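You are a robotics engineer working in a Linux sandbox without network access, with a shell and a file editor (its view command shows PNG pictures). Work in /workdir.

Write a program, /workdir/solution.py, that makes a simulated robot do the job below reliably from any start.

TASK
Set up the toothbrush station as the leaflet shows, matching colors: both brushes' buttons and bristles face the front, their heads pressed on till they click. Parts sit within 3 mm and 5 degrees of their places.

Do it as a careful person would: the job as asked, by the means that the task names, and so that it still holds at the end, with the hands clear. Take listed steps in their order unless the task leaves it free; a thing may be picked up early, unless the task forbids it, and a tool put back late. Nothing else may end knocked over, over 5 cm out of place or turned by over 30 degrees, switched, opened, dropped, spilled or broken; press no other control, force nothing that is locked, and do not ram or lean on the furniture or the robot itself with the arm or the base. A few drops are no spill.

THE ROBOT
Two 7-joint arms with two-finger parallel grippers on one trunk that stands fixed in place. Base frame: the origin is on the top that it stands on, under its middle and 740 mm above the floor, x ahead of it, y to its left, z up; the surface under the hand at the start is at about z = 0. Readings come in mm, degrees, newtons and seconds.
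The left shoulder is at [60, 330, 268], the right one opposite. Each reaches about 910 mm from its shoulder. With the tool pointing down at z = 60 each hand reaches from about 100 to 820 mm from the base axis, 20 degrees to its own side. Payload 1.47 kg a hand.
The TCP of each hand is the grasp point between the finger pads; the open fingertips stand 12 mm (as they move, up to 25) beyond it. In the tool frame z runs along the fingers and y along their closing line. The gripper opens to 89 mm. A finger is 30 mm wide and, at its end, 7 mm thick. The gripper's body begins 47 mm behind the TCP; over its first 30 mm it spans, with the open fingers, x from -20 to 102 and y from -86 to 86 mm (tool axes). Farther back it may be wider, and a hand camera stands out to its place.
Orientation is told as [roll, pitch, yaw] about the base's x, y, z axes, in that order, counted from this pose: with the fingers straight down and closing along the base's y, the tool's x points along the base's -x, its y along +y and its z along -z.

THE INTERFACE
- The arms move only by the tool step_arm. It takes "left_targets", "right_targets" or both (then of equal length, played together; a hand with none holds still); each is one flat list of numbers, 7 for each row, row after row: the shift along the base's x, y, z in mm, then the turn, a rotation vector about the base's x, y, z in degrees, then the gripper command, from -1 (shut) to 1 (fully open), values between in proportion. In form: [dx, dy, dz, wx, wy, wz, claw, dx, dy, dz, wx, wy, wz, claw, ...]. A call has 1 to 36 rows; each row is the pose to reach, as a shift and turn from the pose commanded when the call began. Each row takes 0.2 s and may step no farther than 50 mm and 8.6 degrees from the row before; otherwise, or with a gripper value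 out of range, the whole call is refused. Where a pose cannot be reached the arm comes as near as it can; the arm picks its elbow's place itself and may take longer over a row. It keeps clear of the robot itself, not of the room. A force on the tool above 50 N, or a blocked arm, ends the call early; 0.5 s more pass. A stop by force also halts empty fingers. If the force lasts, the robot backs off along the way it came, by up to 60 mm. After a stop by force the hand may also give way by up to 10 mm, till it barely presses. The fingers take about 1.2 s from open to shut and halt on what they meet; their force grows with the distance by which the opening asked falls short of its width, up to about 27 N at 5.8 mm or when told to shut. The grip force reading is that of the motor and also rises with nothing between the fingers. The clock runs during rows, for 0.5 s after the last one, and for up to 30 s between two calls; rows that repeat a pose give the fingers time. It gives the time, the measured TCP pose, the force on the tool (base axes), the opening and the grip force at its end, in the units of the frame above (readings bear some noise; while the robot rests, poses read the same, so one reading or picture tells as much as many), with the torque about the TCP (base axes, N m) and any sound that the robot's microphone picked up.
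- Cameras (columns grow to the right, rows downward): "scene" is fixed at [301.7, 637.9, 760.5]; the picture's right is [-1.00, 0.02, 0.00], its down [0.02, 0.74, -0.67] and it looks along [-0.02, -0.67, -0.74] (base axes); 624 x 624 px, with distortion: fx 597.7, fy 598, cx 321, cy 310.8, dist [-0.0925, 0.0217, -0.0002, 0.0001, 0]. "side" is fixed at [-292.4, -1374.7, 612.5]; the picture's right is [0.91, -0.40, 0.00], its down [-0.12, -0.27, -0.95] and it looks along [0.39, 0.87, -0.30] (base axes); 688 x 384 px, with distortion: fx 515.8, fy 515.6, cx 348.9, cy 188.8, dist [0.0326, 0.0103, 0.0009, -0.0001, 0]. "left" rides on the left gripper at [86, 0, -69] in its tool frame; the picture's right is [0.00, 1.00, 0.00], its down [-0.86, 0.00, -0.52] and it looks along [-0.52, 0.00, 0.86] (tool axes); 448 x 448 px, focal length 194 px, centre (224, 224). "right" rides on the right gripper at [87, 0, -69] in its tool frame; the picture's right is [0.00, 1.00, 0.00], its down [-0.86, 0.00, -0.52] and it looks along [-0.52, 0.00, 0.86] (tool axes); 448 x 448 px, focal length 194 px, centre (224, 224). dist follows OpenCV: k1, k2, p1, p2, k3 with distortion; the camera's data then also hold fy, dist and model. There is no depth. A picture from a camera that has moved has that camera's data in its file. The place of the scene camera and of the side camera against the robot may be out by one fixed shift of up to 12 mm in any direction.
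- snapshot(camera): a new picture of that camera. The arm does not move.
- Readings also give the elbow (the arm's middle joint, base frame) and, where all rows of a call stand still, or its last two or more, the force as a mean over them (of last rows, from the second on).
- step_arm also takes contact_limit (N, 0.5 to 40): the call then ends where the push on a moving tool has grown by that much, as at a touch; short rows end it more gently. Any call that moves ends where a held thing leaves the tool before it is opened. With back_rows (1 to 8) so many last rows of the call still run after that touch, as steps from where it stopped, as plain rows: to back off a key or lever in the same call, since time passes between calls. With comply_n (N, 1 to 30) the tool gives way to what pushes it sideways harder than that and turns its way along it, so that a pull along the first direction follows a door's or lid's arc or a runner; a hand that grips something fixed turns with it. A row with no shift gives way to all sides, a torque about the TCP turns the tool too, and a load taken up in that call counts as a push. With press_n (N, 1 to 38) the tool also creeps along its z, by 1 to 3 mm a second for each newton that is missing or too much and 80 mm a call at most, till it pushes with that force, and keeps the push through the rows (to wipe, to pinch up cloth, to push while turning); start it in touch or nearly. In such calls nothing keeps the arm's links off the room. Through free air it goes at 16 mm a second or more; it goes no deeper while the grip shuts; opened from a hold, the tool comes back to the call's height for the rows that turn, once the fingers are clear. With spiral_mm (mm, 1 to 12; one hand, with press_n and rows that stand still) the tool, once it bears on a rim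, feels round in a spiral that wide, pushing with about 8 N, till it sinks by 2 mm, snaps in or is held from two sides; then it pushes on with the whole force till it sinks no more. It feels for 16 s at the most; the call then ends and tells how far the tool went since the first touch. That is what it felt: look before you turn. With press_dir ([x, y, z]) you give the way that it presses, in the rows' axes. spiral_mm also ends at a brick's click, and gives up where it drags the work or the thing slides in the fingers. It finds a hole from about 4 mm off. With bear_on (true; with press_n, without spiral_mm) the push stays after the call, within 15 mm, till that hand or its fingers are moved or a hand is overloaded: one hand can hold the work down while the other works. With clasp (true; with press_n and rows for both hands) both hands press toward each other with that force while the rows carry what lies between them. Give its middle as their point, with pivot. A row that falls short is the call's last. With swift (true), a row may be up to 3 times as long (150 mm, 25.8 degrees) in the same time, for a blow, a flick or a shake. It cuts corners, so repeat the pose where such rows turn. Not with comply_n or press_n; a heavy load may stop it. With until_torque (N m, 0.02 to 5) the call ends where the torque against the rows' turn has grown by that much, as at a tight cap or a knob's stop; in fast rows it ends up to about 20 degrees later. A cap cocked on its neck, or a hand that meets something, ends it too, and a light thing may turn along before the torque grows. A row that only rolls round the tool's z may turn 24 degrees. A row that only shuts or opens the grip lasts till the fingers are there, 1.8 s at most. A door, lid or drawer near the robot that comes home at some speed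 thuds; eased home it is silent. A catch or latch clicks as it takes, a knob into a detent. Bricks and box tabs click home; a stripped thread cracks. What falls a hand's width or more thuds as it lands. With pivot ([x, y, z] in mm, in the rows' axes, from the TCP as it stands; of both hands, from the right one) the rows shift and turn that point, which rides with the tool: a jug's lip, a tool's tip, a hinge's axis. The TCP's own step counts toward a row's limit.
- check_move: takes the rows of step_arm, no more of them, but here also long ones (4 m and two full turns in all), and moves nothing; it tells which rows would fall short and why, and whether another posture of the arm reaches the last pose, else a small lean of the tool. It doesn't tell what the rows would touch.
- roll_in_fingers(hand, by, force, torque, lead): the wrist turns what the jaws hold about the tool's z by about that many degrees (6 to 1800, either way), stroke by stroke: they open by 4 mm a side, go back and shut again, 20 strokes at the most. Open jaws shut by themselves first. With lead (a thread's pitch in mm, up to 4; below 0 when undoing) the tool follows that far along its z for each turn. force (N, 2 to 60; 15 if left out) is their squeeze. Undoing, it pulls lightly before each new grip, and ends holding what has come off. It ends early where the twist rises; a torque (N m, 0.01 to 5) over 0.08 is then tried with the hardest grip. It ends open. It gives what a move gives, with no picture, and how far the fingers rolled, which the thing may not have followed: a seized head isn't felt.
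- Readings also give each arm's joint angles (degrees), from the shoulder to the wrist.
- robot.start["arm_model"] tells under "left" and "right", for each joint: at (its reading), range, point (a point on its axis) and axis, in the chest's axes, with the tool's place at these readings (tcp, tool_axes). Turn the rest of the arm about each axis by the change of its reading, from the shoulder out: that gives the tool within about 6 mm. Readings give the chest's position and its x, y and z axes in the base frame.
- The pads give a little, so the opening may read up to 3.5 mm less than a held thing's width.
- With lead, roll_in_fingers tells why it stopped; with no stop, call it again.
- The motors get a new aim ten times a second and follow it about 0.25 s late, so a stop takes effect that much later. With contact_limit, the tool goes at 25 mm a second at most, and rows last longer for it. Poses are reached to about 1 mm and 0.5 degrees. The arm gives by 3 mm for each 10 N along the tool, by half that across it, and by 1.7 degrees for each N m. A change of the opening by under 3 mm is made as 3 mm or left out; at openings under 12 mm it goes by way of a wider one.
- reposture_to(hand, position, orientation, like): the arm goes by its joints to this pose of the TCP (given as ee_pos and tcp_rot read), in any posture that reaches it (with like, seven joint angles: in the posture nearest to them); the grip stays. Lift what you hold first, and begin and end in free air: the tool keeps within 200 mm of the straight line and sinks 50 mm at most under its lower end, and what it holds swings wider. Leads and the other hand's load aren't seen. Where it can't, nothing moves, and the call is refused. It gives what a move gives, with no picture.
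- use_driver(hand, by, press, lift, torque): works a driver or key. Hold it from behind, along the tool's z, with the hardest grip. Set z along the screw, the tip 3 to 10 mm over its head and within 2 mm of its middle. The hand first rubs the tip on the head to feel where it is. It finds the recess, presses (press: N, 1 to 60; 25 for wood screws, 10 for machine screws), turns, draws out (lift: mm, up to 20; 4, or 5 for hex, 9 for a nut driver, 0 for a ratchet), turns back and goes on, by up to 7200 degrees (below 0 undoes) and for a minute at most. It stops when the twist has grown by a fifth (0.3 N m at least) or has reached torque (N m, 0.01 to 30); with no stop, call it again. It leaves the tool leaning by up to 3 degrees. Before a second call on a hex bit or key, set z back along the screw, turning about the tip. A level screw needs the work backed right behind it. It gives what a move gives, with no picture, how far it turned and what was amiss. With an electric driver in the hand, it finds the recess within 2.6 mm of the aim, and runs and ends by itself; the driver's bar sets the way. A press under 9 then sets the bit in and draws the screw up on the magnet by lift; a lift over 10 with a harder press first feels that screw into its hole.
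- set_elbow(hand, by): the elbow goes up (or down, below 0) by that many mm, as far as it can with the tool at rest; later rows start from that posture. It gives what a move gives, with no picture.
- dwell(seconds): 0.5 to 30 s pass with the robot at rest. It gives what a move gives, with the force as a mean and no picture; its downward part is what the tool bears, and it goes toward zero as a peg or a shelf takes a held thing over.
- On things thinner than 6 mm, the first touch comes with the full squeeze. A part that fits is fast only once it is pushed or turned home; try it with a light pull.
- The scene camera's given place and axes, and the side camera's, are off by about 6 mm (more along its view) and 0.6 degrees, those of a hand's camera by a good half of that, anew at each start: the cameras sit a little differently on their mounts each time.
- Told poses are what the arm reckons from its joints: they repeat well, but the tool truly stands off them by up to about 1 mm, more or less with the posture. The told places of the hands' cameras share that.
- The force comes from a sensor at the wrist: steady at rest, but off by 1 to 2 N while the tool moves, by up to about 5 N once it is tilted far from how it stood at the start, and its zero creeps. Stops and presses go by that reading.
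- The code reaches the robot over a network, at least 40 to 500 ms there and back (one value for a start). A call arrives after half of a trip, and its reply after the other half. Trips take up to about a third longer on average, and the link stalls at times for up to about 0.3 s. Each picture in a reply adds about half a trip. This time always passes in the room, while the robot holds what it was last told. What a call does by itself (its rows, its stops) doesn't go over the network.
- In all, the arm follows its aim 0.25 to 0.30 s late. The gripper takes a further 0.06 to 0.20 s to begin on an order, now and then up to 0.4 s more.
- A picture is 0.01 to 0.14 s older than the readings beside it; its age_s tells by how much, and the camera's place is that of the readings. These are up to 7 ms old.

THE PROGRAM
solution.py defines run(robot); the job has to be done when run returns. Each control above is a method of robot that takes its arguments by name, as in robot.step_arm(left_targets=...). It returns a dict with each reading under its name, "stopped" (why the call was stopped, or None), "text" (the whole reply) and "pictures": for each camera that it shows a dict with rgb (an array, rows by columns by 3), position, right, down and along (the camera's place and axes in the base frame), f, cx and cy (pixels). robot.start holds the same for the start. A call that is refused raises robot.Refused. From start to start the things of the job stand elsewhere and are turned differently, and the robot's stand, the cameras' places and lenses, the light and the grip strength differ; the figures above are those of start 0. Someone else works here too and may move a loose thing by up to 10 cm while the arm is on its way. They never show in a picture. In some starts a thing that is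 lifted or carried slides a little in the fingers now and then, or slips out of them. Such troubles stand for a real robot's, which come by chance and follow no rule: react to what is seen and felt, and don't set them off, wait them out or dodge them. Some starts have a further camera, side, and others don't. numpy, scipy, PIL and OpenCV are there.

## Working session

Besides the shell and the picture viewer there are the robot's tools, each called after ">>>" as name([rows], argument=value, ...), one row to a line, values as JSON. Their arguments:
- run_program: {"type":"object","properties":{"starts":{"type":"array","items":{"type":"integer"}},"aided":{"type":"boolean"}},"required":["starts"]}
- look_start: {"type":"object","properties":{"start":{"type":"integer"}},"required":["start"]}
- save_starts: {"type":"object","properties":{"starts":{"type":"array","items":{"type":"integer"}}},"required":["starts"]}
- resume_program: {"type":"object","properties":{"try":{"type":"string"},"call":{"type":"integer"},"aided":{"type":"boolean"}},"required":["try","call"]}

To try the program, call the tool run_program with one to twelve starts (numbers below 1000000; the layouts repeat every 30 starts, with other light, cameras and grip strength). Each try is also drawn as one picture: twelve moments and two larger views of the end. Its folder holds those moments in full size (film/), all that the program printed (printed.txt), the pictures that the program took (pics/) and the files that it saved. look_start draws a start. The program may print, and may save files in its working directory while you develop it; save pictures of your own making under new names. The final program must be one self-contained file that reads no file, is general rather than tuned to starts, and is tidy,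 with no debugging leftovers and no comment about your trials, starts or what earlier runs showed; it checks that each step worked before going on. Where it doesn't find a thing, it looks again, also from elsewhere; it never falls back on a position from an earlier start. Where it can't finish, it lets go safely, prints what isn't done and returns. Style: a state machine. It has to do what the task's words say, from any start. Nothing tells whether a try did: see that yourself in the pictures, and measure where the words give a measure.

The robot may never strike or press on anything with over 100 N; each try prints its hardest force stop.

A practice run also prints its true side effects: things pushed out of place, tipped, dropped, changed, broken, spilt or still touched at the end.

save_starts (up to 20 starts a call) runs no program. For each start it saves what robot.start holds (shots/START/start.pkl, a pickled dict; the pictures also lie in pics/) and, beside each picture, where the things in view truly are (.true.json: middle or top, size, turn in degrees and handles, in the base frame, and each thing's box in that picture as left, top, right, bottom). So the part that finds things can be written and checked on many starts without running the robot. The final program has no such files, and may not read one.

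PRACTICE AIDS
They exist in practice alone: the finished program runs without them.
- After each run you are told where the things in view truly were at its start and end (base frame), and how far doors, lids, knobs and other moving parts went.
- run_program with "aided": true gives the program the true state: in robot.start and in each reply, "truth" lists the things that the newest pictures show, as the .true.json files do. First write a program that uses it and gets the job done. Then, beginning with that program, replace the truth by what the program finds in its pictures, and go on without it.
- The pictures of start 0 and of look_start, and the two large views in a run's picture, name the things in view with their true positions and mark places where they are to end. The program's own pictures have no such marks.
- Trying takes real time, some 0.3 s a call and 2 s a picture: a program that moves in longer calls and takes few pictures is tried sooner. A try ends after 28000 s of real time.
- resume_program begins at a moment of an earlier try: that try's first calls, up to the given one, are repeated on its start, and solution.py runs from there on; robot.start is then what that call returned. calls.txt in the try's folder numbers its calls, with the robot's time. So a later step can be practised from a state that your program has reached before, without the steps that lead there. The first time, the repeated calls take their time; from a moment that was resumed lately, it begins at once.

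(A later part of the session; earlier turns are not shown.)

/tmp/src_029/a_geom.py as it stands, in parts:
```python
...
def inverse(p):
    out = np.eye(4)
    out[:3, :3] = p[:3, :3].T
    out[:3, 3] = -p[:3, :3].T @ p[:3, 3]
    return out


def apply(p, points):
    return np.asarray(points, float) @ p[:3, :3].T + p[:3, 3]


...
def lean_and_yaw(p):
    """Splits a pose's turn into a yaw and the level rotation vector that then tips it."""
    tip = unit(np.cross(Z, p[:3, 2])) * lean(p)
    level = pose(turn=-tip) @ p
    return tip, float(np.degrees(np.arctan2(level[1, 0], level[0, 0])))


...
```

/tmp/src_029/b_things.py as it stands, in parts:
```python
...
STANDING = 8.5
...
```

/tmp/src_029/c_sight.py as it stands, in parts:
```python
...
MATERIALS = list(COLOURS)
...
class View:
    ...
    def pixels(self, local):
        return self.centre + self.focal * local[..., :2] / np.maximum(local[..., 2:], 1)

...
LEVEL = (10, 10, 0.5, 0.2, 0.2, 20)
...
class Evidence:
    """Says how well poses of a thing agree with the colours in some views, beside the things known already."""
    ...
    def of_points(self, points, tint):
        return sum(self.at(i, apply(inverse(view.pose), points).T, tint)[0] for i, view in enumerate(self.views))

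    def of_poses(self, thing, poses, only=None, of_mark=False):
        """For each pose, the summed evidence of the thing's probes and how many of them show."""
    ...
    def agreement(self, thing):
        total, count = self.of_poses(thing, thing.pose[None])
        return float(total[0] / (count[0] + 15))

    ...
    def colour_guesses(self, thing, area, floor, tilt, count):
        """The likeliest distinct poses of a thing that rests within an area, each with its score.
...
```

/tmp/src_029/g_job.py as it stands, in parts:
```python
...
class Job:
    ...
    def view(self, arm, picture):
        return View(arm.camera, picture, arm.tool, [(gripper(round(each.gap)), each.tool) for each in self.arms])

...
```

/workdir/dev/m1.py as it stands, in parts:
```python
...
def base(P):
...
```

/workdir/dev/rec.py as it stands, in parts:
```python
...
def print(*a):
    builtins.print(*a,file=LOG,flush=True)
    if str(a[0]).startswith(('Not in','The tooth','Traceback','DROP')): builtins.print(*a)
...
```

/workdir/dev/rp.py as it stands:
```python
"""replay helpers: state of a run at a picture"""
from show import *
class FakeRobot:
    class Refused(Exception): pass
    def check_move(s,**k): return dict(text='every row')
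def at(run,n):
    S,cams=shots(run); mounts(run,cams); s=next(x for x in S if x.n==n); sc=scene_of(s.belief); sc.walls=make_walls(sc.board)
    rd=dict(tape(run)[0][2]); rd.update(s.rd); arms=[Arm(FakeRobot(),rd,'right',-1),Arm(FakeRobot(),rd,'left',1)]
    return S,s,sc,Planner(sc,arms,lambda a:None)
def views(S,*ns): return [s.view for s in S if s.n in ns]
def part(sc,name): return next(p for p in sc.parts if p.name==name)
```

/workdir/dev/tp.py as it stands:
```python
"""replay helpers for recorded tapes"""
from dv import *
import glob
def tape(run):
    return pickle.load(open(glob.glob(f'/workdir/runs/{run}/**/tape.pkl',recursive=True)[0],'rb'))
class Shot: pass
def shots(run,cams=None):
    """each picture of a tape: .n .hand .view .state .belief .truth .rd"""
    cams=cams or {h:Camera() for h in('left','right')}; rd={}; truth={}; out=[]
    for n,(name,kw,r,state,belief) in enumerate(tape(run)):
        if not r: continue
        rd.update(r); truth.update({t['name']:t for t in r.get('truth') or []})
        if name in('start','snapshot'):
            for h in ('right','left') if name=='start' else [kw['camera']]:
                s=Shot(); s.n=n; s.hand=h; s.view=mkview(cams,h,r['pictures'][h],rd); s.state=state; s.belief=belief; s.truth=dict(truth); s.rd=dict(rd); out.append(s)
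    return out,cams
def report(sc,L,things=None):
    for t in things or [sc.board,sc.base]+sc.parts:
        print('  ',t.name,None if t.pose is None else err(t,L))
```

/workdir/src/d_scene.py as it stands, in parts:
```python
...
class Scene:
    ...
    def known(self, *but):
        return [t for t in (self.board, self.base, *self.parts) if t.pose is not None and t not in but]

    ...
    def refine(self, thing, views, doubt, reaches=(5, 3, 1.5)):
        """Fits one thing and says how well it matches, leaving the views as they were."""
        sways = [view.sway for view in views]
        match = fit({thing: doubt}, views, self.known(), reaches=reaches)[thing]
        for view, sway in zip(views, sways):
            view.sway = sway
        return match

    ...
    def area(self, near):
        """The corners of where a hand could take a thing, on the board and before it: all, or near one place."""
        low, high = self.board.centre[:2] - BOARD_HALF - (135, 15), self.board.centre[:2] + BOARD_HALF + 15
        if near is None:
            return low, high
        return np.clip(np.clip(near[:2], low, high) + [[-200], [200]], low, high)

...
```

View /tmp/m.png

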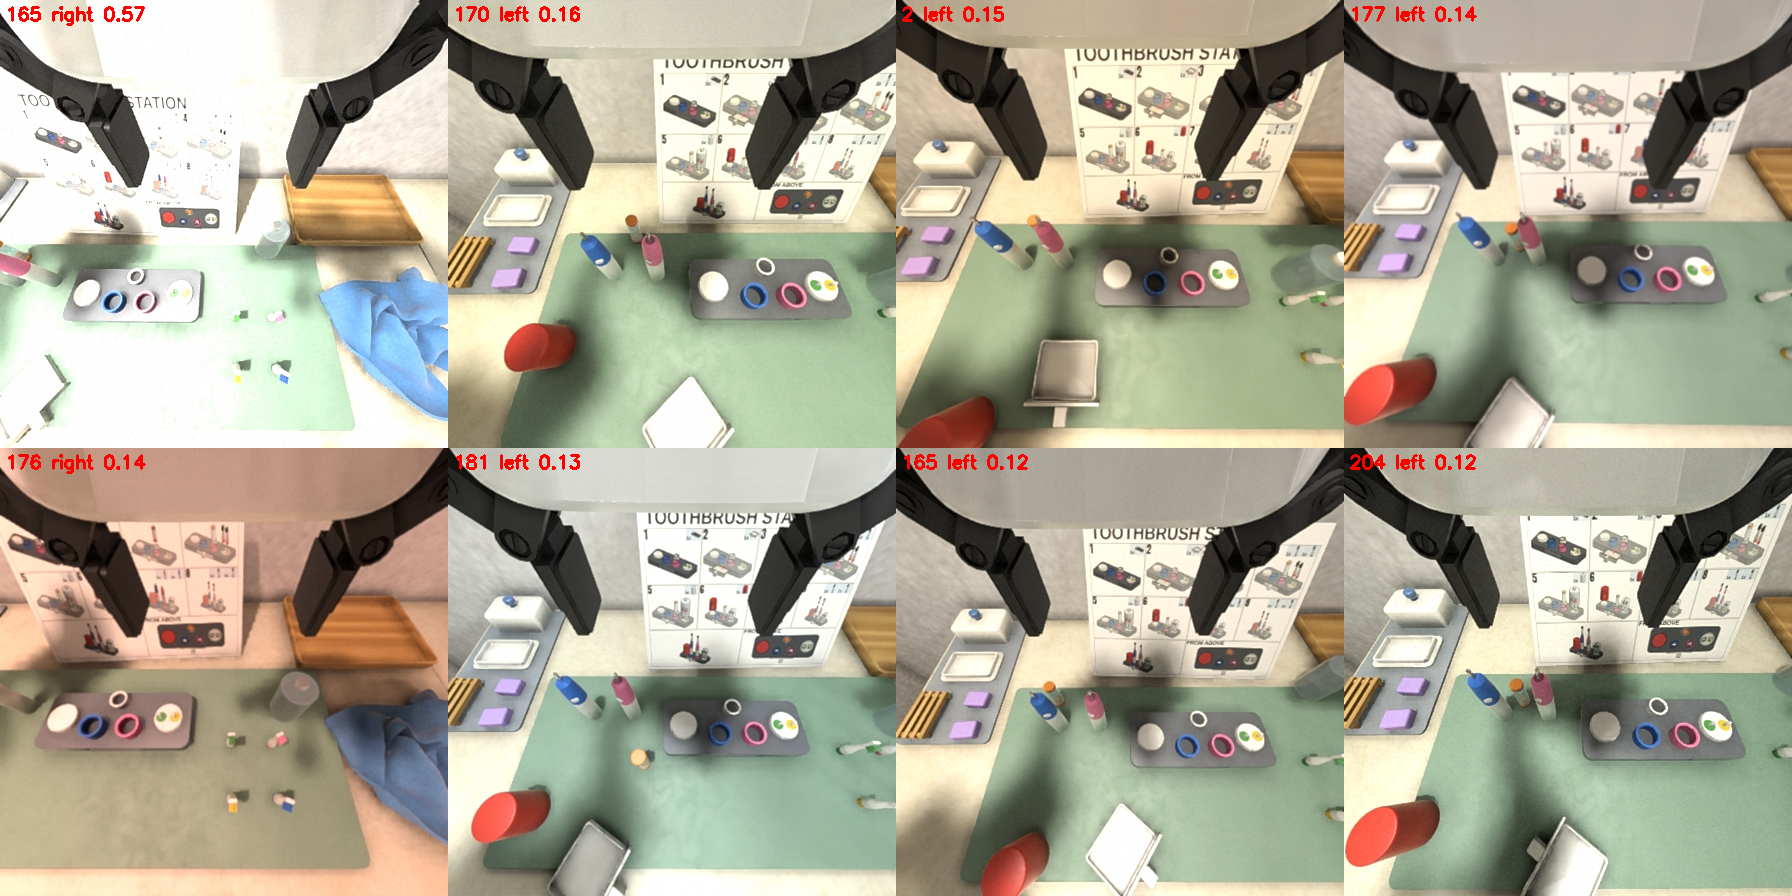

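```bash
cd /workdir/dev; export OMP_NUM_THREADS=1; python - <<'EOF'
from show import *
S,cams=shots('029_start165')
print([(s.n,s.hand[0],s.state[:4],round(float((s.view.rgb[:340].min(-1)>248).mean()),2),round(float((s.view.rgb[:340].max(-1)>252).mean()),2),np.round(s.view.balance,2).tolist()) for s in S])
EOF
grep -v "^      #" /workdir/runs/029_start165/log.txt | cut -c1-230 | head -120
```

```text
[(0, 'r', '', 0.35, 0.57, [-0.12999999523162842, -0.14000000059604645]), (0, 'l', '', 0.02, 0.12, [-0.11999999731779099, -0.17000000178813934]), (2, 'r', 'find', 0.49, 0.64, [-0.12999999523162842, -0.14000000059604645]), (4, 'l', 'find', 0.04, 0.25, [-0.11999999731779099, -0.18000000715255737]), (9, 'r', 'surv', 0.38, 0.61, [-0.12999999523162842, -0.14000000059604645]), (13, 'r', 'surv', 0.36, 0.54, [-0.14000000059604645, -0.1599999964237213]), (17, 'r', 'surv', 0.69, 0.7, [-0.14000000059604645, -0.1599999964237213]), (21, 'r', 'surv', 0.27, 0.47, [-0.12999999523162842, -0.14000000059604645]), (26, 'l', 'surv', 0.03, 0.17, [-0.11999999731779099, -0.18000000715255737]), (30, 'l', 'surv', 0.01, 0.09, [-0.12999999523162842, -0.18000000715255737]), (34, 'l', 'surv', 0.0, 0.12, [-0.11999999731779099, -0.17000000178813934]), (38, 'l', 'surv', 0.01, 0.16, [-0.11999999731779099, -0.18000000715255737]), (42, 'r', 'appr', 0.5, 0.58, [-0.14000000059604645, -0.15000000596046448]), (46, 'r', 'find', 0.51, 0.6, [-0.14000000059604645, -0.15000000596046448]), (50, 'r', 'find', 0.29, 0.49, [-0.12999999523162842, -0.14000000059604645]), (54, 'r', 'find', 0.46, 0.59, [-0.12999999523162842, -0.15000000596046448]), (57, 'r', 'appr', 0.46, 0.54, [-0.14000000059604645, -0.15000000596046448]), (59, 'r', 'appr', 0.63, 0.7, [-0.14000000059604645, -0.15000000596046448]), (63, 'r', 'find', 0.49, 0.59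, [-0.14000000059604645, -0.15000000596046448]), (67, 'r', 'find', 0.42, 0.59, [-0.14000000059604645, -0.15000000596046448]), (71, 'r', 'find', 0.58, 0.65, [-0.12999999523162842, -0.15000000596046448]), (75, 'r', 'find', 0.42, 0.63, [-0.12999999523162842, -0.15000000596046448]), (79, 'r', 'find', 0.24, 0.43, [-0.14000000059604645, -0.15000000596046448]), (83, 'r', 'find', 0.56, 0.66, [-0.14000000059604645, -0.15000000596046448]), (87, 'r', 'find', 0.29, 0.48, [-0.14000000059604645, -0.15000000596046448]), (92, 'l', 'find', 0.0, 0.1, [-0.11999999731779099, -0.18000000715255737]), (96, 'l', 'find', 0.01, 0.13, [-0.12999999523162842, -0.18000000715255737]), (100, 'l', 'find', 0.0, 0.17, [-0.11999999731779099, -0.17000000178813934]), (104, 'l', 'find', 0.01, 0.18, [-0.11999999731779099, -0.18000000715255737]), (108, 'r', 'appr', 0.43, 0.52, [-0.14000000059604645, -0.15000000596046448]), (110, 'r', 'appr', 0.6, 0.68, [-0.14000000059604645, -0.15000000596046448]), (114, 'r', 'alig', 0.4, 0.42, [-0.12999999523162842, -0.15000000596046448]), (119, 'l', 'find', 0.0, 0.07, [-0.11999999731779099, -0.18000000715255737]), (123, 'l', 'find', 0.0, 0.12, [-0.11999999731779099, -0.18000000715255737]), (127, 'l', 'find', 0.0, 0.16, [-0.11999999731779099, -0.18000000715255737]), (132, 'r', 'find', 0.61, 0.69, [-0.12999999523162842, -0.15000000596046448]), (136, 'r', 'find', 0.46, 0.55, [-0.12999999523162842, -0.15000000596046448]), (140, 'r', 'find', 0.57, 0.64, [-0.12999999523162842, -0.15000000596046448]), (144, 'r', 'find', 0.4, 0.51, [-0.12999999523162842, -0.15000000596046448]), (149, 'l', 'find', 0.01, 0.15, [-0.11999999731779099, -0.18000000715255737]), (153, 'l', 'find', 0.01, 0.13, [-0.12999999523162842, -0.18000000715255737]), (157, 'l', 'find', 0.0, 0.2, [-0.11999999731779099, -0.17000000178813934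]), (161, 'l', 'find', 0.0, 0.04, [-0.11999999731779099, -0.18000000715255737]), (166, 'r', 'alig', 0.2, 0.28, [-0.12999999523162842, -0.14000000059604645]), (170, 'r', 'veri', 0.27, 0.66, [-0.12999999523162842, -0.11999999731779099]), (174, 'r', 'find', 0.35, 0.6, [-0.12999999523162842, -0.11999999731779099]), (178, 'r', 'find', 0.3, 0.58, [-0.10000000149011612, -0.10999999940395355]), (182, 'r', 'find', 0.32, 0.48, [-0.10000000149011612, -0.10999999940395355]), (185, 'r', 'appr', 0.3, 0.47, [-0.10000000149011612, -0.10999999940395355]), (187, 'r', 'appr', 0.08, 0.24, [-0.11999999731779099, -0.12999999523162842]), (192, 'r', 'alig', 0.63, 0.65, [-0.14000000059604645, -0.1599999964237213]), (196, 'r', 'veri', 0.6, 0.63, [-0.14000000059604645, -0.1599999964237213]), (200, 'l', 'appr', 0.02, 0.11, [-0.11999999731779099, -0.18000000715255737]), (202, 'l', 'appr', 0.02, 0.1, [-0.11999999731779099, -0.18000000715255737]), (210, 'l', 'veri', 0.02, 0.05, [-0.11999999731779099, -0.18000000715255737]), (213, 'l', 'appr', 0.01, 0.07, [-0.10999999940395355, -0.18000000715255737]), (215, 'l', 'appr', 0.0, 0.1, [-0.11999999731779099, -0.18000000715255737]), (219, 'l', 'alig', 0.0, 0.0, [-0.12999999523162842, -0.18000000715255737]), (223, 'l', 'veri', 0.0, 0.05, [-0.12999999523162842, -0.18000000715255737]), (227, 'r', 'appr', 0.45, 0.6, [-0.14000000059604645, -0.14000000059604645]), (229, 'r', 'appr', 0.34, 0.51, [-0.14000000059604645, -0.15000000596046448]), (233, 'r', 'alig', 0.54, 0.68, [-0.14000000059604645, -0.15000000596046448]), (237, 'r', 'veri', 0.48, 0.64, [-0.12999999523162842, -0.15000000596046448]), (240, 'r', 'appr', 0.33, 0.58, [-0.12999999523162842, -0.14000000059604645]), (242, 'r', 'appr', 0.44, 0.67, [-0.12999999523162842, -0.14000000059604645]), (246, 'r', 'alig',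 0.57, 0.7, [-0.12999999523162842, -0.14000000059604645]), (250, 'r', 'veri', 0.63, 0.71, [-0.12999999523162842, -0.14000000059604645]), (253, 'r', 'appr', 0.17, 0.42, [-0.12999999523162842, -0.12999999523162842]), (257, 'r', 'find', 0.22, 0.54, [-0.12999999523162842, -0.12999999523162842]), (261, 'r', 'find', 0.28, 0.54, [-0.10999999940395355, -0.11999999731779099]), (265, 'r', 'find', 0.29, 0.39, [-0.10999999940395355, -0.11999999731779099]), (269, 'r', 'find', 0.43, 0.63, [-0.12999999523162842, -0.15000000596046448]), (273, 'r', 'find', 0.66, 0.72, [-0.12999999523162842, -0.15000000596046448]), (277, 'r', 'find', 0.42, 0.53, [-0.14000000059604645, -0.1599999964237213]), (281, 'r', 'find', 0.28, 0.54, [-0.12999999523162842, -0.14000000059604645]), (285, 'r', 'find', 0.33, 0.53, [-0.14000000059604645, -0.1599999964237213]), (289, 'r', 'find', 0.56, 0.66, [-0.14000000059604645, -0.1599999964237213]), (293, 'r', 'find', 0.19, 0.39, [-0.12999999523162842, -0.14000000059604645]), (298, 'l', 'find', 0.04, 0.28, [-0.11999999731779099, -0.18000000715255737]), (302, 'l', 'find', 0.0, 0.09, [-0.12999999523162842, -0.18000000715255737]), (306, 'l', 'find', 0.0, 0.17, [-0.11999999731779099, -0.17000000178813934]), (310, 'l', 'find', 0.0, 0.07, [-0.11999999731779099, -0.18000000715255737]), (315, 'r', 'find', 0.55, 0.7, [-0.12999999523162842, -0.15000000596046448]), (319, 'r', 'find', 0.74, 0.76, [-0.12999999523162842, -0.15000000596046448]), (323, 'r', 'find', 0.47, 0.58, [-0.12999999523162842, -0.15000000596046448]), (327, 'r', 'find', 0.32, 0.58, [-0.12999999523162842, -0.14000000059604645]), (332, 'r', 'find', 0.23, 0.48, [-0.14000000059604645, -0.1599999964237213]), (337, 'r', 'find', 0.47, 0.59, [-0.14000000059604645, -0.1599999964237213]), (342, 'r', 'find', 0.14, 0.33, [-0.12999999523162842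, -0.14000000059604645]), (347, 'l', 'find', 0.02, 0.26, [-0.11999999731779099, -0.18000000715255737]), (351, 'l', 'find', 0.0, 0.03, [-0.12999999523162842, -0.18000000715255737]), (355, 'l', 'find', 0.0, 0.08, [-0.11999999731779099, -0.17000000178813934]), (359, 'l', 'find', 0.0, 0.13, [-0.11999999731779099, -0.18000000715255737]), (365, 'r', 'find', 0.66, 0.71, [-0.12999999523162842, -0.14000000059604645]), (369, 'r', 'find', 0.43, 0.54, [-0.12999999523162842, -0.14000000059604645]), (374, 'r', 'find', 0.33, 0.46, [-0.15000000596046448, -0.15000000596046448]), (379, 'l', 'find', 0.0, 0.18, [-0.11999999731779099, -0.18000000715255737]), (383, 'l', 'find', 0.0, 0.17, [-0.11999999731779099, -0.17000000178813934]), (387, 'l', 'find', 0.0, 0.06, [-0.11999999731779099, -0.17000000178813934]), (393, 'r', 'find', 0.48, 0.65, [-0.15000000596046448, -0.15000000596046448]), (397, 'r', 'find', 0.47, 0.58, [-0.15000000596046448, -0.15000000596046448]), (402, 'r', 'find', 0.28, 0.42, [-0.14000000059604645, -0.15000000596046448]), (407, 'l', 'find', 0.0, 0.22, [-0.11999999731779099, -0.18000000715255737]), (411, 'l', 'find', 0.0, 0.12, [-0.11999999731779099, -0.17000000178813934]), (415, 'l', 'find', 0.0, 0.17, [-0.10999999940395355, -0.17000000178813934]), (420, 'r', 'find', 0.5, 0.65, [-0.14000000059604645, -0.15000000596046448]), (425, 'r', 'find', 0.42, 0.62, [-0.14000000059604645, -0.15000000596046448]), (430, 'r', 'find', 0.5, 0.61, [-0.14000000059604645, -0.15000000596046448]), (435, 'r', 'find', 0.46, 0.56, [-0.14000000059604645, -0.15000000596046448]), (440, 'l', 'find', 0.02, 0.26, [-0.11999999731779099, -0.18000000715255737]), (444, 'l', 'find', 0.0, 0.08, [-0.12999999523162842, -0.18000000715255737]), (448, 'l', 'find', 0.0, 0.07, [-0.11999999731779099, -0.17000000178813934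]), (452, 'l', 'find', 0.0, 0.1, [-0.11999999731779099, -0.18000000715255737]), (457, 'r', 'find', 0.39, 0.6, [-0.14000000059604645, -0.15000000596046448]), (462, 'r', 'find', 0.44, 0.63, [-0.14000000059604645, -0.15000000596046448]), (467, 'r', 'find', 0.46, 0.57, [-0.14000000059604645, -0.15000000596046448]), (472, 'r', 'find', 0.25, 0.45, [-0.14000000059604645, -0.14000000059604645]), (477, 'l', 'find', 0.11, 0.31, [-0.11999999731779099, -0.18000000715255737]), (482, 'l', 'find', 0.0, 0.05, [-0.12999999523162842, -0.18000000715255737]), (486, 'l', 'find', 0.0, 0.2, [-0.10999999940395355, -0.17000000178813934]), (490, 'l', 'find', 0.0, 0.13, [-0.11999999731779099, -0.18000000715255737])]
    3    27 FIND_STATION 1.7s 
        board err [ 3.8  1.9 -9.2] yaw -0.1 lean 0.4/0
        base err [ 4.1  2.1 -1.9] yaw 0.0 lean 0.3/0
        mounts [[-3.85, 0.39, -5.23, -0.21, 0.38, -0.14], [3.3, 0.78, -1.66, -0.46, -0.07, 0.27]]
        fits base:0.75/2591 base:0.74/2590 board:0.70/2526
   44   349 SURVEY    16.5s 
        board err [-0.7 -0.6 -7.3] yaw -0.1 lean 0.2/0
        base err [-0.3 -0.4 -1. ] yaw -0.0 lean 0.4/0
        drawer err [-0.9 -0.  -1.6] yaw -0.3 lean 0.7/0
        sand timer err [-0.5 -0.4 -0.1] lean 0.1/0
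        yellow head err [-1.2 -0.8 -1.2] yaw -0.3 lean 0.0/0
        green head err [-0.9 -1.  -1.5] yaw 0.1 lean 0.1/0
        cover err [-0.4 -1.2 -0.5] lean 0.3/0
        cup err [-0.6  0.2 -0.5] lean 0.3/0
        pink handle err [-0.4  0.2 -0.8] yaw -0.7 lean 0.2/0
        blue handle err [-0.4  0.1 -0.9] yaw -0.4 lean 0.2/0
        blue head err [-1.6 -1.2 -0.6] yaw 0.6 lean 0.1/0
        pink head err [-1.2 -1.  -1.1] yaw -1.1 lean 0.1/0
        mounts [[-5.29, -0.84, -8.53, 0.04, 0.33, -0.19], [-1.05, -1.49, -6.14, -0.37, 0.2, 0.37]]
   65   480 CHOOSE    0.4s drawer right hold z10 pick [  -0.4    0.5 -128.3  206.5  387.6] place [  -0.1    0.4 -180.   250.1  296.9] open 32 rel 30 ASIDE
      FORGET drawer
   71   517 APPROACH  0.2s drawer MISSING | base err [-0.3 -0.4 -1. ] yaw -0.0 lean 0.4/0
        fits drawer:0.26/1407 drawer:0.26/1403
   71   517 CHOOSE    0.0s 
   86   626 FIND      1.9s 
        board err [-0.7 -0.6 -7.3] yaw -0.1 lean 0.2/0
        base err [ 0.9 -1.9 -0.8] yaw -0.2 lean 0.4/0
        drawer err [ 0.6 -1.1 -0.5] yaw -0.8 lean 0.0/0
        sand timer err [-0.5 -0.4 -0.1] lean 0.1/0
        yellow head err [-1.2 -0.8 -1.2] yaw -0.3 lean 0.0/0
        green head err [-0.9 -1.  -1.5] yaw 0.1 lean 0.1/0
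        cover err [-0.4 -1.2 -0.5] lean 0.3/0
        cup err [-0.6  0.2 -0.5] lean 0.3/0
        pink handle err [-0.4  0.2 -0.8] yaw -0.7 lean 0.2/0
        blue handle err [-0.4  0.1 -0.9] yaw -0.4 lean 0.2/0
        blue head err [-1.6 -1.2 -0.6] yaw 0.6 lean 0.1/0
        pink head err [-1.2 -1.  -1.1] yaw -1.1 lean 0.1/0
        mounts [[-5.29, -0.84, -8.53, 0.04, 0.33, -0.19], [-1.05, -1.49, -6.14, -0.37, 0.2, 0.37]]
        fits base:0.54/270 base:0.62/269 base:0.88/431 base:0.88/431 cup:0.95/198 cup:0.95/198 base:0.91/1090 base:0.91/1089 base:0.85/1786 base:0.85/1789 drawer:0.47/1528 drawer:0.43/1606 drawer:0.37/1748 drawer:0.29/1791 drawer:
   86   636 CHOOSE    0.3s drawer right hold z10 pick [  -0.    -0.  -128.8  207.1  384.7] place [  -0.3    0.3 -180.2  250.2  297.1] open 32 rel 30 ASIDE
      FORGET drawer
   93   662 APPROACH  0.3s drawer MISSING | base err [ 0.9 -1.9 -0.8] yaw -0.2 lean 0.4/0
        fits drawer:0.31/1405 drawer:0.30/1406 base:0.80/411 base:0.80/411 drawer:0.33/1692 drawer:0.33/1692
   93   662 CHOOSE    0.0s 
  108   730 FIND      5.0s 
        board err [-0.7 -0.6 -7.3] yaw -0.1 lean 0.2/0
        base err [ 0.9 -2.2 -0.7] yaw -0.2 lean 0.4/0
        drawer MISSING
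        sand timer err [-0.5 -0.4 -0.1] lean 0.1/0
        yellow head err [-1.2 -0.8 -1.2] yaw -0.3 lean 0.0/0
        green head err [-0.9 -1.  -1.5] yaw 0.1 lean 0.1/0
        cover err [-0.4 -1.2 -0.5] lean 0.3/0
        cup err [-0.6  0.2 -0.5] lean 0.3/0
        pink handle err [-0.4  0.2 -0.8] yaw -0.7 lean 0.2/0
        blue handle err [-0.4  0.1 -0.9] yaw -0.4 lean 0.2/0
        blue head err [-1.6 -1.2 -0.6] yaw 0.6 lean 0.1/0
        pink head err [-1.2 -1.  -1.1] yaw -1.1 lean 0.1/0
        mounts [[-5.29, -0.84, -8.53, 0.04, 0.33, -0.19], [-1.05, -1.49, -6.14, -0.37, 0.2, 0.37]]
        fits base:0.60/275 base:0.63/273 base:0.79/429 base:0.79/429 cup:0.95/201 cup:0.95/202 base:0.85/1110 base:0.85/1113 base:0.80/1814 base:0.80/1810 drawer:0.46/1452 drawer:0.39/1566 drawer:0.16/1917 drawer:0.15/1758 drawer:
  108   730 CHOOSE    0.0s 
      FORGET base
  153   984 FIND      4.1s 
        board err [-0.7 -0.6 -7.3] yaw -0.1 lean 0.2/0
        base err [-0.3 -0.3 -0.6] yaw -0.0 lean 0.3/0
        drawer err [-0.6 -0.3 -1.1] yaw -0.3 lean 0.4/0
        sand timer err [-0.5 -0.4 -0.1] lean 0.1/0
        yellow head err [-1.2 -0.8 -1.2] yaw -0.3 lean 0.0/0
        green head err [-0.9 -1.  -1.5] yaw 0.1 lean 0.1/0
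        cover err [-0.4 -1.2 -0.5] lean 0.3/0
        cup err [-0.6  0.2 -0.5] lean 0.3/0
        pink handle err [-0.4  0.2 -0.8] yaw -0.7 lean 0.2/0
        blue handle err [-0.4  0.1 -0.9] yaw -0.4 lean 0.2/0
        blue head err [-1.6 -1.2 -0.6] yaw 0.6 lean 0.1/0
        pink head err [-1.2 -1.  -1.1] yaw -1.1 lean 0.1/0
        mounts [[-5.29, -0.84, -8.53, 0.04, 0.33, -0.19], [-1.05, -1.49, -6.14, -0.37, 0.2, 0.37]]
        fits base:0.72/776 base:0.72/772 base:0.79/7973 base:0.78/7979 drawer:0.79/4210 drawer:0.79/4221 drawer:0.61/3456 drawer:0.42/3566
  162  1049 CHOOSE    0.3s drawer right hold z10 pick [  -0.2    0.4 -128.3  206.5  386. ] place [  -0.1    0.3 -180.   250.2  297.1] open 32 rel 30 ASIDE
  169  1080 APPROACH  0.3s drawer err [-0.6 -0.3 -1.1] yaw -0.3 lean 0.4/0 | base err [-0.3 -0.3 -0.6] yaw -0.0 lean 0.3/0
        fits drawer:0.30/1404 drawer:0.30/1404 base:0.83/387 base:0.83/385 drawer:0.40/1685 drawer:0.40/1688
  173  1100 GRASP     0.0s drawer err [ 0.5 -1.7 -1.3] yaw -0.3 lean 0.4/0 | base err [-0.3 -0.3 -0.6] yaw -0.0 lean 0.3/0
  176  1107 CARRY     0.0s 
      FORGET base
  176  1109 ALIGN     0.1s drawer err [ 0.1 -1.3 -1. ] yaw 0.1 lean 0.4/0 | base MISSING | in hand [-0.4 -0.  -0.1] [0.  0.  0.1]
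        fits base:0.35/299 base:0.36/299
  176  1109 REPLAN    0.0s 
  195  1135 FIND      0.6s 
        board err [-0.7 -0.6 -7.3] yaw -0.1 lean 0.2/0
        base MISSING
        drawer err [-0. -1. -2.] yaw -0.3 lean 0.2/0
        sand timer err [-0.5 -0.4 -0.1] lean 0.1/0
        yellow head err [-1.2 -0.8 -1.2] yaw -0.3 lean 0.0/0
        green head err [-0.9 -1.  -1.5] yaw 0.1 lean 0.1/0
        cover err [-0.4 -1.2 -0.5] lean 0.3/0
        cup err [-0.6  0.2 -0.5] lean 0.3/0
        pink handle err [-0.4  0.2 -0.8] yaw -0.7 lean 0.2/0
        blue handle err [-0.4  0.1 -0.9] yaw -0.4 lean 0.2/0
        blue head err [-1.6 -1.2 -0.6] yaw 0.6 lean 0.1/0
        pink head err [-1.2 -1.  -1.1] yaw -1.1 lean 0.1/0
        mounts [[-5.29, -0.84, -8.53, 0.04, 0.33, -0.19], [-1.05, -1.49, -6.14, -0.37, 0.2, 0.37]]
        fits base:0.09/708 base:0.17/735
  195  1135 REPLAN    0.0s 
  238  1195 FIND      1.5s 
        board err [-0.7 -0.6 -7.3] yaw -0.1 lean 0.2/0
        base err [-0.4 -0.2 -0.9] yaw -0.0 lean 0.2/0
        drawer err [-0.7 -0.3 -1.7] yaw -0.3 lean 0.3/0
        sand timer err [-0.5 -0.4 -0.1] lean 0.1/0
        yellow head err [-1.2 -0.8 -1.2] yaw -0.3 lean 0.0/0
        green head err [-0.9 -1.  -1.5] yaw 0.1 lean 0.1/0
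        cover err [-0.4 -1.2 -0.5] lean 0.3/0
        cup err [-0.6  0.2 -0.5] lean 0.3/0
        pink handle err [-0.4  0.2 -0.8] yaw -0.7 lean 0.2/0
        blue handle err [-0.4  0.1 -0.9] yaw -0.4 lean 0.2/0
        blue head err [-1.6 -1.2 -0.6] yaw 0.6 lean 0.1/0
        pink head err [-1.2 -1.  -1.1] yaw -1.1 lean 0.1/0
        mounts [[-5.29, -0.84, -8.53, 0.04, 0.33, -0.19], [-1.05, -1.49, -6.14, -0.37, 0.2, 0.37]]
        fits base:0.78/4509 base:0.66/4592
  238  1195 REPLAN    0.0s 
  244  1201 PUT_DOWN  0.2s drawer right hold z10 pick [ -0.1   0.  -50.1  22.7 424.8] place [ -0.   -0.  -89.9  87.4 207.3] open 32 rel 30 ASIDE
  250  1209 CARRY     0.1s 
  250  1211 ALIGN     0.2s drawer err [ -0.4   1.8 -13.5] yaw 0.1 lean 0.1/17 | base err [-0.4 -0.2 -0.9] yaw -0.0 lean 0.2/0 | in hand [0. 0. 0.] [0. 0. 0.]
```

```bash
cd /workdir/dev; export OMP_NUM_THREADS=1; grep -v "^      #\|^        [a-z ]* err\|mounts" /workdir/runs/029_start165/log.txt | cut -c1-250 | sed -n '40,140p'; python show.py 029_start165 42 114 170 196 233 250 253 257 x1.1 raw
```

```text
  250  1209 CARRY     0.1s 
  250  1211 ALIGN     0.2s drawer err [ -0.4   1.8 -13.5] yaw 0.1 lean 0.1/17 | base err [-0.4 -0.2 -0.9] yaw -0.0 lean 0.2/0 | in hand [0. 0. 0.] [0. 0. 0.]
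        fits base:0.00/0 base:0.00/0 drawer:0.15/1446 drawer:0.06/1788 drawer:0.09/1713
  254  1216 INSERT    0.0s drawer err [ -1.1   1.8 -12.8] yaw -0.7 lean 0.4/18 | base err [-0.4 -0.2 -0.9] yaw -0.0 lean 0.2/0 | out 1.8
  256  1223 RELEASE   0.0s 
      FORGET drawer
  256  1224 VERIFY    0.1s drawer MISSING | base err [-0.4 -0.2 -0.9] yaw -0.0 lean 0.2/0
        fits drawer:0.12/1311 drawer:0.28/1344 base:0.00/0 base:0.00/0
  256  1224 CHOOSE    0.0s 
  270  1238 FIND      1.2s 
        fits base:0.69/450 base:0.68/448 base:0.76/193 base:0.79/190 base:0.51/470 base:0.49/470 base:0.62/1116 base:0.61/1113 drawer:0.40/2140 drawer:0.45/2177 drawer:0.40/1791 drawer:0.40/1870 drawer:0.08/2406 drawer:0.17/2697
  270  1240 CHOOSE    0.2s drawer right hold z10 pick [  -0.1   -0.1 -262.8  258.8  196.9] place [  0.    0.2  -0.   70.2 296.3] open 32 rel 30 ASIDE
  278  1247 APPROACH  0.3s drawer err [-1.2  0.2 -1.5] yaw -0.3 lean 0.4/0 | base err [-0.4 -0.2 -0.9] yaw -0.0 lean 0.2/0
        fits drawer:0.67/730 drawer:0.67/729 base:0.67/20 base:0.67/20 drawer:0.74/587 drawer:0.74/587
  283  1264 GRASP     0.0s drawer err [-1.4  0.3 -1.4] yaw 0.5 lean 0.6/0 | base err [-0.4 -0.2 -0.9] yaw -0.0 lean 0.2/0
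  294  1280 CARRY     0.1s 
  294  1281 ALIGN     0.3s drawer err [ 1.2 -1.4  0.9] yaw -0.3 lean 2.7/1 | base err [-0.4 -0.2 -0.9] yaw -0.0 lean 0.2/0 | in hand [-0.3 -0.1  0.9] [-0.5 -2.8 -0. ]
        fits base:0.00/0 base:0.00/0 drawer:0.55/316 drawer:0.37/211 drawer:0.26/226
  296  1285 INSERT    0.0s drawer err [ 1.1 -1.1 -1. ] yaw 0.2 lean 0.1/0 | base err [-0.4 -0.2 -0.9] yaw -0.0 lean 0.2/0 | out -1.0
  300  1289 RELEASE   0.0s 
  300  1290 VERIFY    0.2s drawer err [-1.  -1.3  0.1] yaw 0.6 lean 0.3/0 | base err [-0.4 -0.2 -0.9] yaw -0.0 lean 0.2/0 | off [91.7  4.1  0.5  0.7] placed False
        fits drawer:0.72/755 drawer:0.71/764 base:0.77/364 base:0.75/366
  305  1295 CHOOSE    0.2s drawer left hold z10 pick [ -0.1  -0.3 180.6 249.1 256.8] place [  0.    0.2 180.  235.1 302.6] open 32 rel 30 SEAT
  313  1305 APPROACH  0.3s drawer err [-0.9 -0.2 -0.6] yaw 0.5 lean 0.0/0 | base err [-0.4 -0.2 -0.9] yaw -0.0 lean 0.2/0
        fits drawer:0.92/1435 drawer:0.92/1435 base:0.65/303 base:0.86/319 drawer:0.87/1709 drawer:0.87/1709
  317  1309 GRASP     0.0s drawer err [-1.  -0.1 -0.7] yaw 0.5 lean 0.1/0 | base err [-0.4 -0.2 -0.9] yaw -0.0 lean 0.2/0
  328  1323 INSERT    0.0s drawer err [-0.5 -0.6 -0.8] yaw -0.1 lean 0.1/0 | base err [-0.4 -0.2 -0.9] yaw -0.0 lean 0.2/0 | out 0.3
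  331  1326 RELEASE   0.0s 
  331  1327 VERIFY    0.2s drawer err [-0.3 -0.5 -0.3] yaw -0.4 lean 0.2/0 | base err [-0.4 -0.2 -0.9] yaw -0.0 lean 0.2/0 | off [-0.   0.3  0.4  0.4] placed True
        fits drawer:0.94/155 drawer:0.94/155 base:0.88/2093 base:0.88/2093
  331  1331 CHOOSE    1.5s sand timer left hold z68 pick [  4.9   8.7 150.  156.8 344.9] place [  0.   -9.8  -0.   48.4 348. ] open 37.6 rel 35.6 SEAT
  339  1338 APPROACH  0.2s sand timer err [ 0.4 -0.2 -0.2] lean 0.2/0 | base err [-0.4 -0.2 -0.9] yaw -0.0 lean 0.2/0
        fits sand timer:0.94/182 sand timer:0.94/182 base:0.54/267 base:0.55/253 sand timer:0.92/228 sand timer:0.92/228
  344  1343 GRASP     0.0s sand timer err [ 0.6 -0.2 -0.3] lean 0.2/0 | base err [-0.4 -0.2 -0.9] yaw -0.0 lean 0.2/0
  352  1374 CARRY     0.2s 
  352  1375 ALIGN     0.2s sand timer err [-0.4 -0.1 -0.9] lean 0.9/1 | base err [-0.4 -0.2 -0.9] yaw -0.0 lean 0.2/0 | in hand [-0.6 -0.1  0.7] [-0.4  0.7  0.2]
        fits base:0.93/1413 base:0.93/1413 sand timer:0.82/204 sand timer:0.77/214 sand timer:0.43/237
  356  1381 INSERT    0.0s sand timer err [-0.8 -0.4 -1.2] lean 0.5/0 | base err [-0.4 -0.2 -0.9] yaw -0.0 lean 0.2/0 | out -0.2
  359  1384 RELEASE   0.0s 
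  359  1385 VERIFY    0.2s sand timer err [-0.8 -0.4 -1.1] lean 0.8/0 | base err [-0.4 -0.2 -0.9] yaw -0.0 lean 0.2/0 | off [-0.1  1.3  0.5  0. ] placed True
        fits sand timer:0.79/137 sand timer:0.80/137 base:0.94/1229 base:0.94/1229
  363  1389 CHOOSE    0.2s yellow head right hold z68 pick [  0.   -0.  -90.3 132.9 160. ] place [  0.    0.2 -90.  130.9 317.1] open 30 rel 28 SEAT
  369  1398 APPROACH  0.2s yellow head err [-0.7 -0.7 -1.1] yaw -1.0 lean 0.1/0 | base err [-0.4 -0.2 -0.9] yaw -0.0 lean 0.2/0
        fits yellow head:0.92/161 yellow head:0.92/160 yellow head:0.93/159 yellow head:0.93/159 base:0.92/645 base:0.92/645 yellow head:0.87/221 yellow head:0.87/217 yellow head:0.88/212 yellow head:0.88/211
  373  1403 GRASP     0.0s yellow head err [-0.7 -0.7 -1. ] yaw -1.0 lean 0.1/0 | base err [-0.4 -0.2 -0.9] yaw -0.0 lean 0.2/0
  376  1407 CARRY     0.0s 
  376  1408 ALIGN     0.2s yellow head err [-0.5 -0.2 -2.6] yaw -0.9 lean 0.5/0 | base err [-0.4 -0.2 -0.9] yaw -0.0 lean 0.2/0 | in hand [ 1.  -0.1  1.1] [ 0.2 -0.2  0.1]
        fits base:0.60/1170 base:0.60/1175 sand timer:0.81/136 sand timer:0.81/136 yellow head:0.95/187 yellow head:0.73/168 yellow head:0.73/180
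  380  1413 INSERT    0.0s yellow head err [-0.2 -0.1 -2.5] yaw 0.1 lean 0.2/0 | base err [-0.4 -0.2 -0.9] yaw -0.0 lean 0.2/0 | out -1.3
  384  1417 RELEASE   0.0s 
  384  1419 VERIFY    0.2s yellow head err [-0.4 -1.2 -1.1] yaw 0.1 lean 0.7/0 | base err [-0.4 -0.2 -0.9] yaw -0.0 lean 0.2/0 | off [0.1 1.5 0.7 0.1] placed True
        fits yellow head:0.93/129 yellow head:0.92/129 yellow head:0.92/129 yellow head:0.92/129 base:0.61/1063 base:0.57/1058
  384  1419 CHOOSE    0.2s green head right hold z68 pick [ -0.    0.1 -89.9 121.5 220.2] place [  0.    0.2 -90.  133.5 332.4] open 30 rel 28 SEAT
  388  1425 APPROACH  0.2s green head err [-1.  -1.2 -1.4] yaw -0.2 lean 0.2/0 | base err [-0.4 -0.2 -0.9] yaw -0.0 lean 0.2/0
        fits green head:0.92/160 green head:0.92/160 green head:0.92/160 green head:0.92/160 base:0.90/751 base:0.90/751 green head:0.93/197 green head:0.91/215 green head:0.94/200 green head:0.91/215
  392  1429 GRASP     0.0s green head err [ 0.3 -1.  -1.2] yaw -0.2 lean 0.3/0 | base err [-0.4 -0.2 -0.9] yaw -0.0 lean 0.2/0
  396  1435 CARRY     0.0s 
  396  1436 ALIGN     0.2s green head err [ 0.  -0.7 -3.2] yaw -0.1 lean 0.4/0 | base err [-0.4 -0.2 -0.9] yaw -0.0 lean 0.2/0 | in hand [0.3 0.2 1.2] [ 0.1  0.1 -0.2]
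        fits base:0.63/1158 base:0.63/1141 green head:0.93/166 green head:0.87/158 green head:0.88/155
  400  1442 INSERT    0.0s green head err [ 0.4 -1.3 -2.8] yaw -0.1 lean 0.3/0 | base err [-0.4 -0.2 -0.9] yaw -0.0 lean 0.2/0 | out -1.7
  403  1445 RELEASE   0.0s 
  403  1446 VERIFY    0.2s green head err [-0.3 -0.7 -1.2] yaw -0.1 lean 0.4/0 | base err [-0.4 -0.2 -0.9] yaw -0.0 lean 0.2/0 | off [-0.   0.8  0.4  0.1] placed True
        fits green head:0.89/102 green head:0.84/101 green head:0.86/97 green head:0.83/102 base:0.52/1058 base:0.55/1061
  403  1447 CHOOSE    0.5s cover right hold z104 pick [  0.    0.3 -15.   24.6 349.7] place [  0.    0.2  -0.   41.8 339.5] open 34 rel 32 SEAT
      FORGET cover
  408  1452 APPROACH  0.1s cover MISSING | base err [-0.4 -0.2 -0.9] yaw -0.0 lean 0.2/0
        fits cover:0.26/242 cover:0.26/242
  408  1452 CHOOSE    0.0s 
      FORGET base
  419  1465 FIND      1.3s 
        base MISSING
        cover MISSING
        fits base:0.66/472 base:0.62/461 base:0.59/312 base:0.63/277 base:0.39/483 base:0.40/483 base:0.05/2154 base:0.09/1785 cover:0.38/762 cover:0.38/758 cover:0.38/762 cover:0.38/758 cover:0.04/838 cover:0.09/792 cover:0.38/761 cover:0.05/725 cov
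  419  1465 CHOOSE    0.0s 
  436  1482 FIND      1.2s 
        cover MISSING
        fits base:0.69/2288 base:0.32/2232 cover:0.11/272 cover:0.00/234 cover:0.00/235 cover:0.02/548 cover:0.12/320 cover:0.11/307 cover:0.06/509 cover:0.04/502 cover:0.03/426
  436  1482 CHOOSE    0.0s 
      FORGET sand timer
  476  1530 FIND      3.9s 
        sand timer MISSING
        cover MISSING
        fits base:0.74/580 base:0.74/579 base:0.70/647 base:0.70/647 sand timer:0.48/98 sand timer:0.48/99 base:0.64/1112 base:0.64/1110 base:0.62/990 base:0.63/980 base:0.93/604 base:0.93/604 base:0.91/671 base:0.91/671 base:0.88/1145 base:0.88/1145
  476  1530 CHOOSE    0.0s 
      FORGET base
  498  1552 FIND      1.8s 
        sand timer MISSING
        cover MISSING
        fits base:0.67/840 base:0.66/840 base:0.52/878 base:0.51/878 base:0.37/795 base:0.35/805 base:0.52/2511 base:0.12/2405 cover:0.10/313 cover:0.05/431 cover:0.06/276 cover:0.08/469 cover:0.05/417 cover:0.06/535 cover:0.06/432 sand timer:0.00/5 
  498  1552 CHOOSE    0.0s 
  545  1604 FIND      3.7s 
        sand timer MISSING
        cover MISSING
        fits base:0.71/588 base:0.71/580 base:0.74/665 base:0.74/665 base:0.66/1071 base:0.68/1097 base:0.63/977 base:0.65/969 base:0.93/593 base:0.93/593 base:0.91/671 base:0.91/672 base:0.82/1167 base:0.82/1162 base:0.89/987 base:0.89/987 base:0.78
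  545  1604 CHOOSE    0.0s 
  586  1656 FIND      2.7s 
        sand timer MISSING
        cover MISSING
        fits base:0.56/581 base:0.57/581 base:0.86/923 base:0.86/922 base:0.54/882 base:0.52/889 base:0.93/597 base:0.93/597 base:0.87/1016 base:0.86/1018 base:0.86/831 base:0.87/831 base:0.77/4806 base:0.76/4854 cover:0.05/367 cover:0.07/423 cover:0
  586  1656 CHOOSE    0.0s 
  626  1711 FIND      3.0s 
```

View /tmp/m.png

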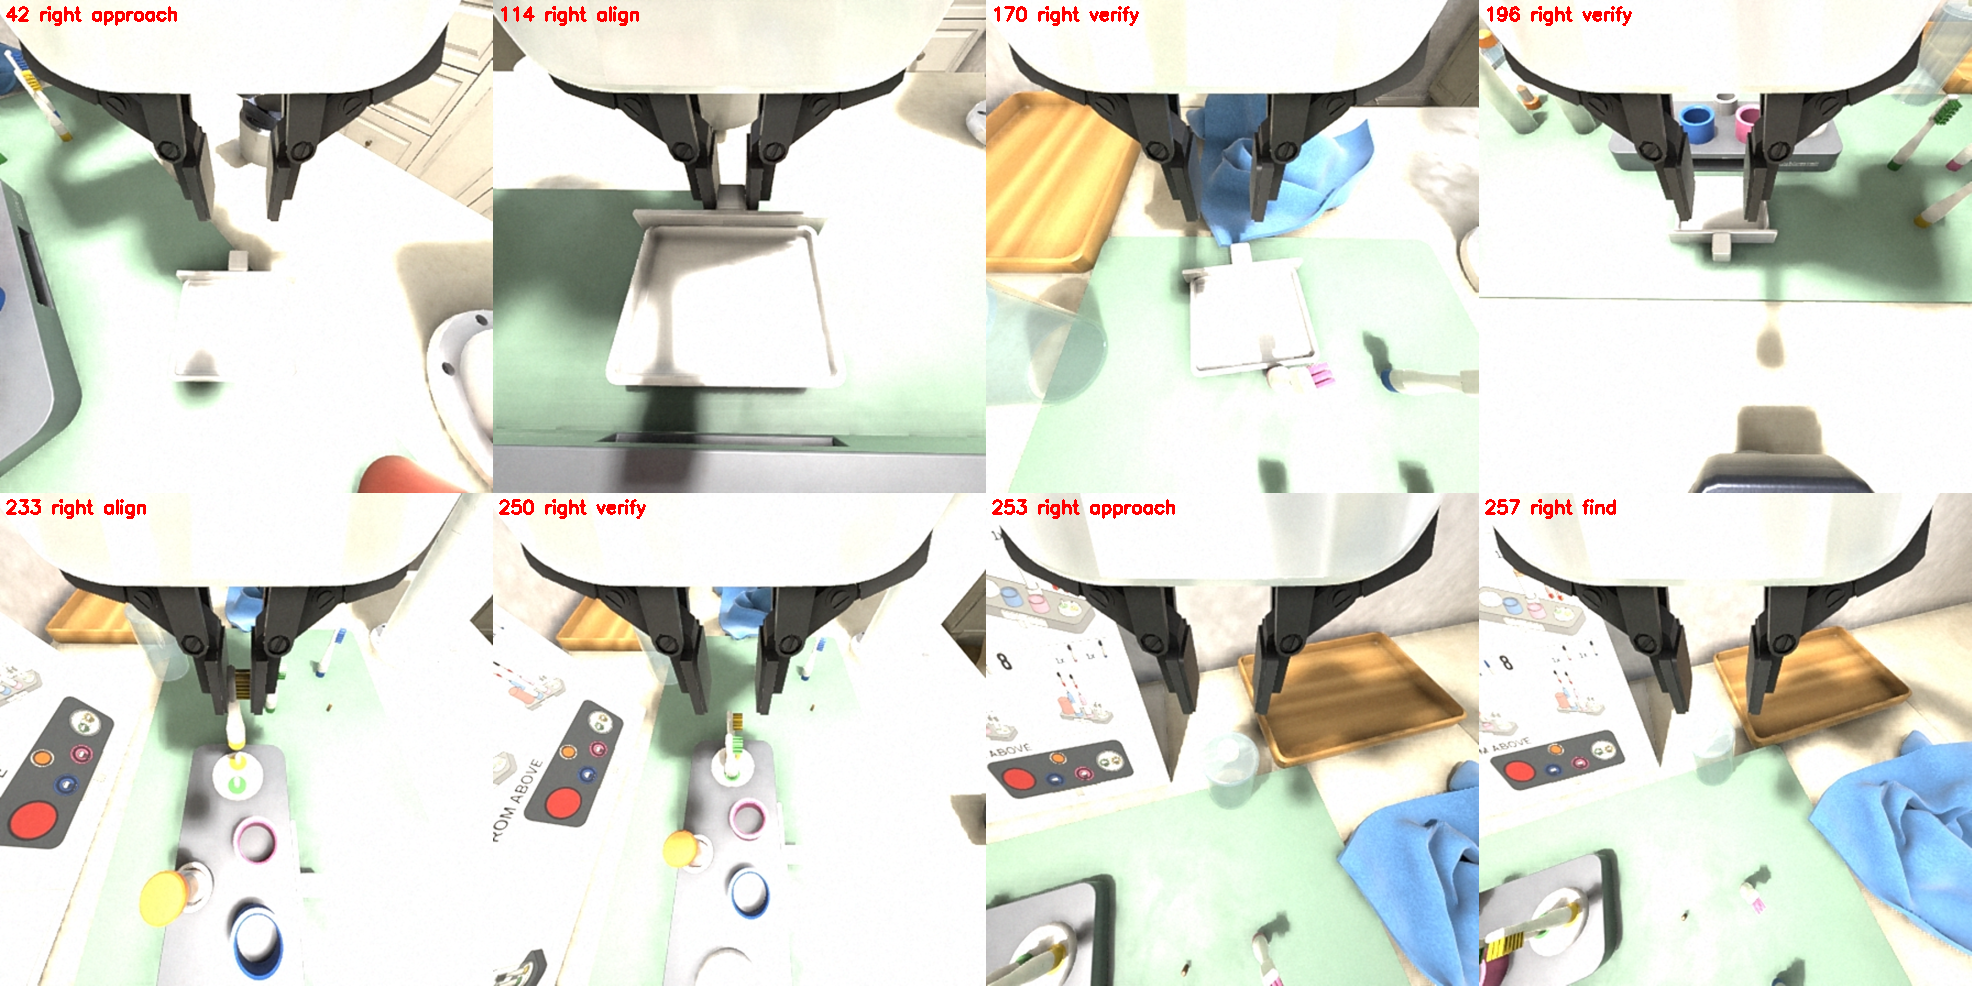

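```bash
cd /workdir/dev; export OMP_NUM_THREADS=1; python show.py 029_start165 119 123 127 257 261 265 x1.4 raw; cat > t.py <<'EOF'
from rp import *
S,s,sc,P=at('029_start165',119)
V=views(S,119,123,127)
true=at('029_start165',108)[2].base.pose; sc.last_seen[sc.base]=true
ev=Evidence(V,sc.known(sc.base)); area=sc.area(apply(true,sc.base.middle))
for sc_,g in ev.colour_guesses(sc.base,area,STANDING,0,6): print(sc_,g[:3,3],lean_and_yaw(g)[1])
sc.base.pose=true; print(true[:3,3],ev.of_poses(sc.base,true[None]),sc.refine(sc.base,V,LEVEL),ev.agreement(sc.base))
for v in V: print(v.pixels(apply(inverse(v.pose),apply(true,sc.base.key.middle))))
print(ev.of_points(apply(true,[sc.base.key.middle]),MATERIALS.index('pink')))
EOF
python t.py
```

```text
46.742275 [412.6  61.1   8.5] -120.00000000000001
40.139618 [441.7  73.7   8.5] -90.00000000000001
26.99009 [403.1  56.7   8.5] -149.99999999999997
18.5444 [509.6 108.2   8.5] -45.000000000000014
13.0247345 [497.7  65.7   8.5] -90.00000000000001
10.166826 [476.  -77.4   8.5] -105.0
[347.5  19.7   8.4] (array([8.1], dtype=float32), array([11])) Match(share=np.float64(0.9055185033496512), length=np.float64(109.55815241155365)) 0.31762288166926456
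[197.4 191. ]
[236.  189.4]
[249.9 216.4]
[0.]
```

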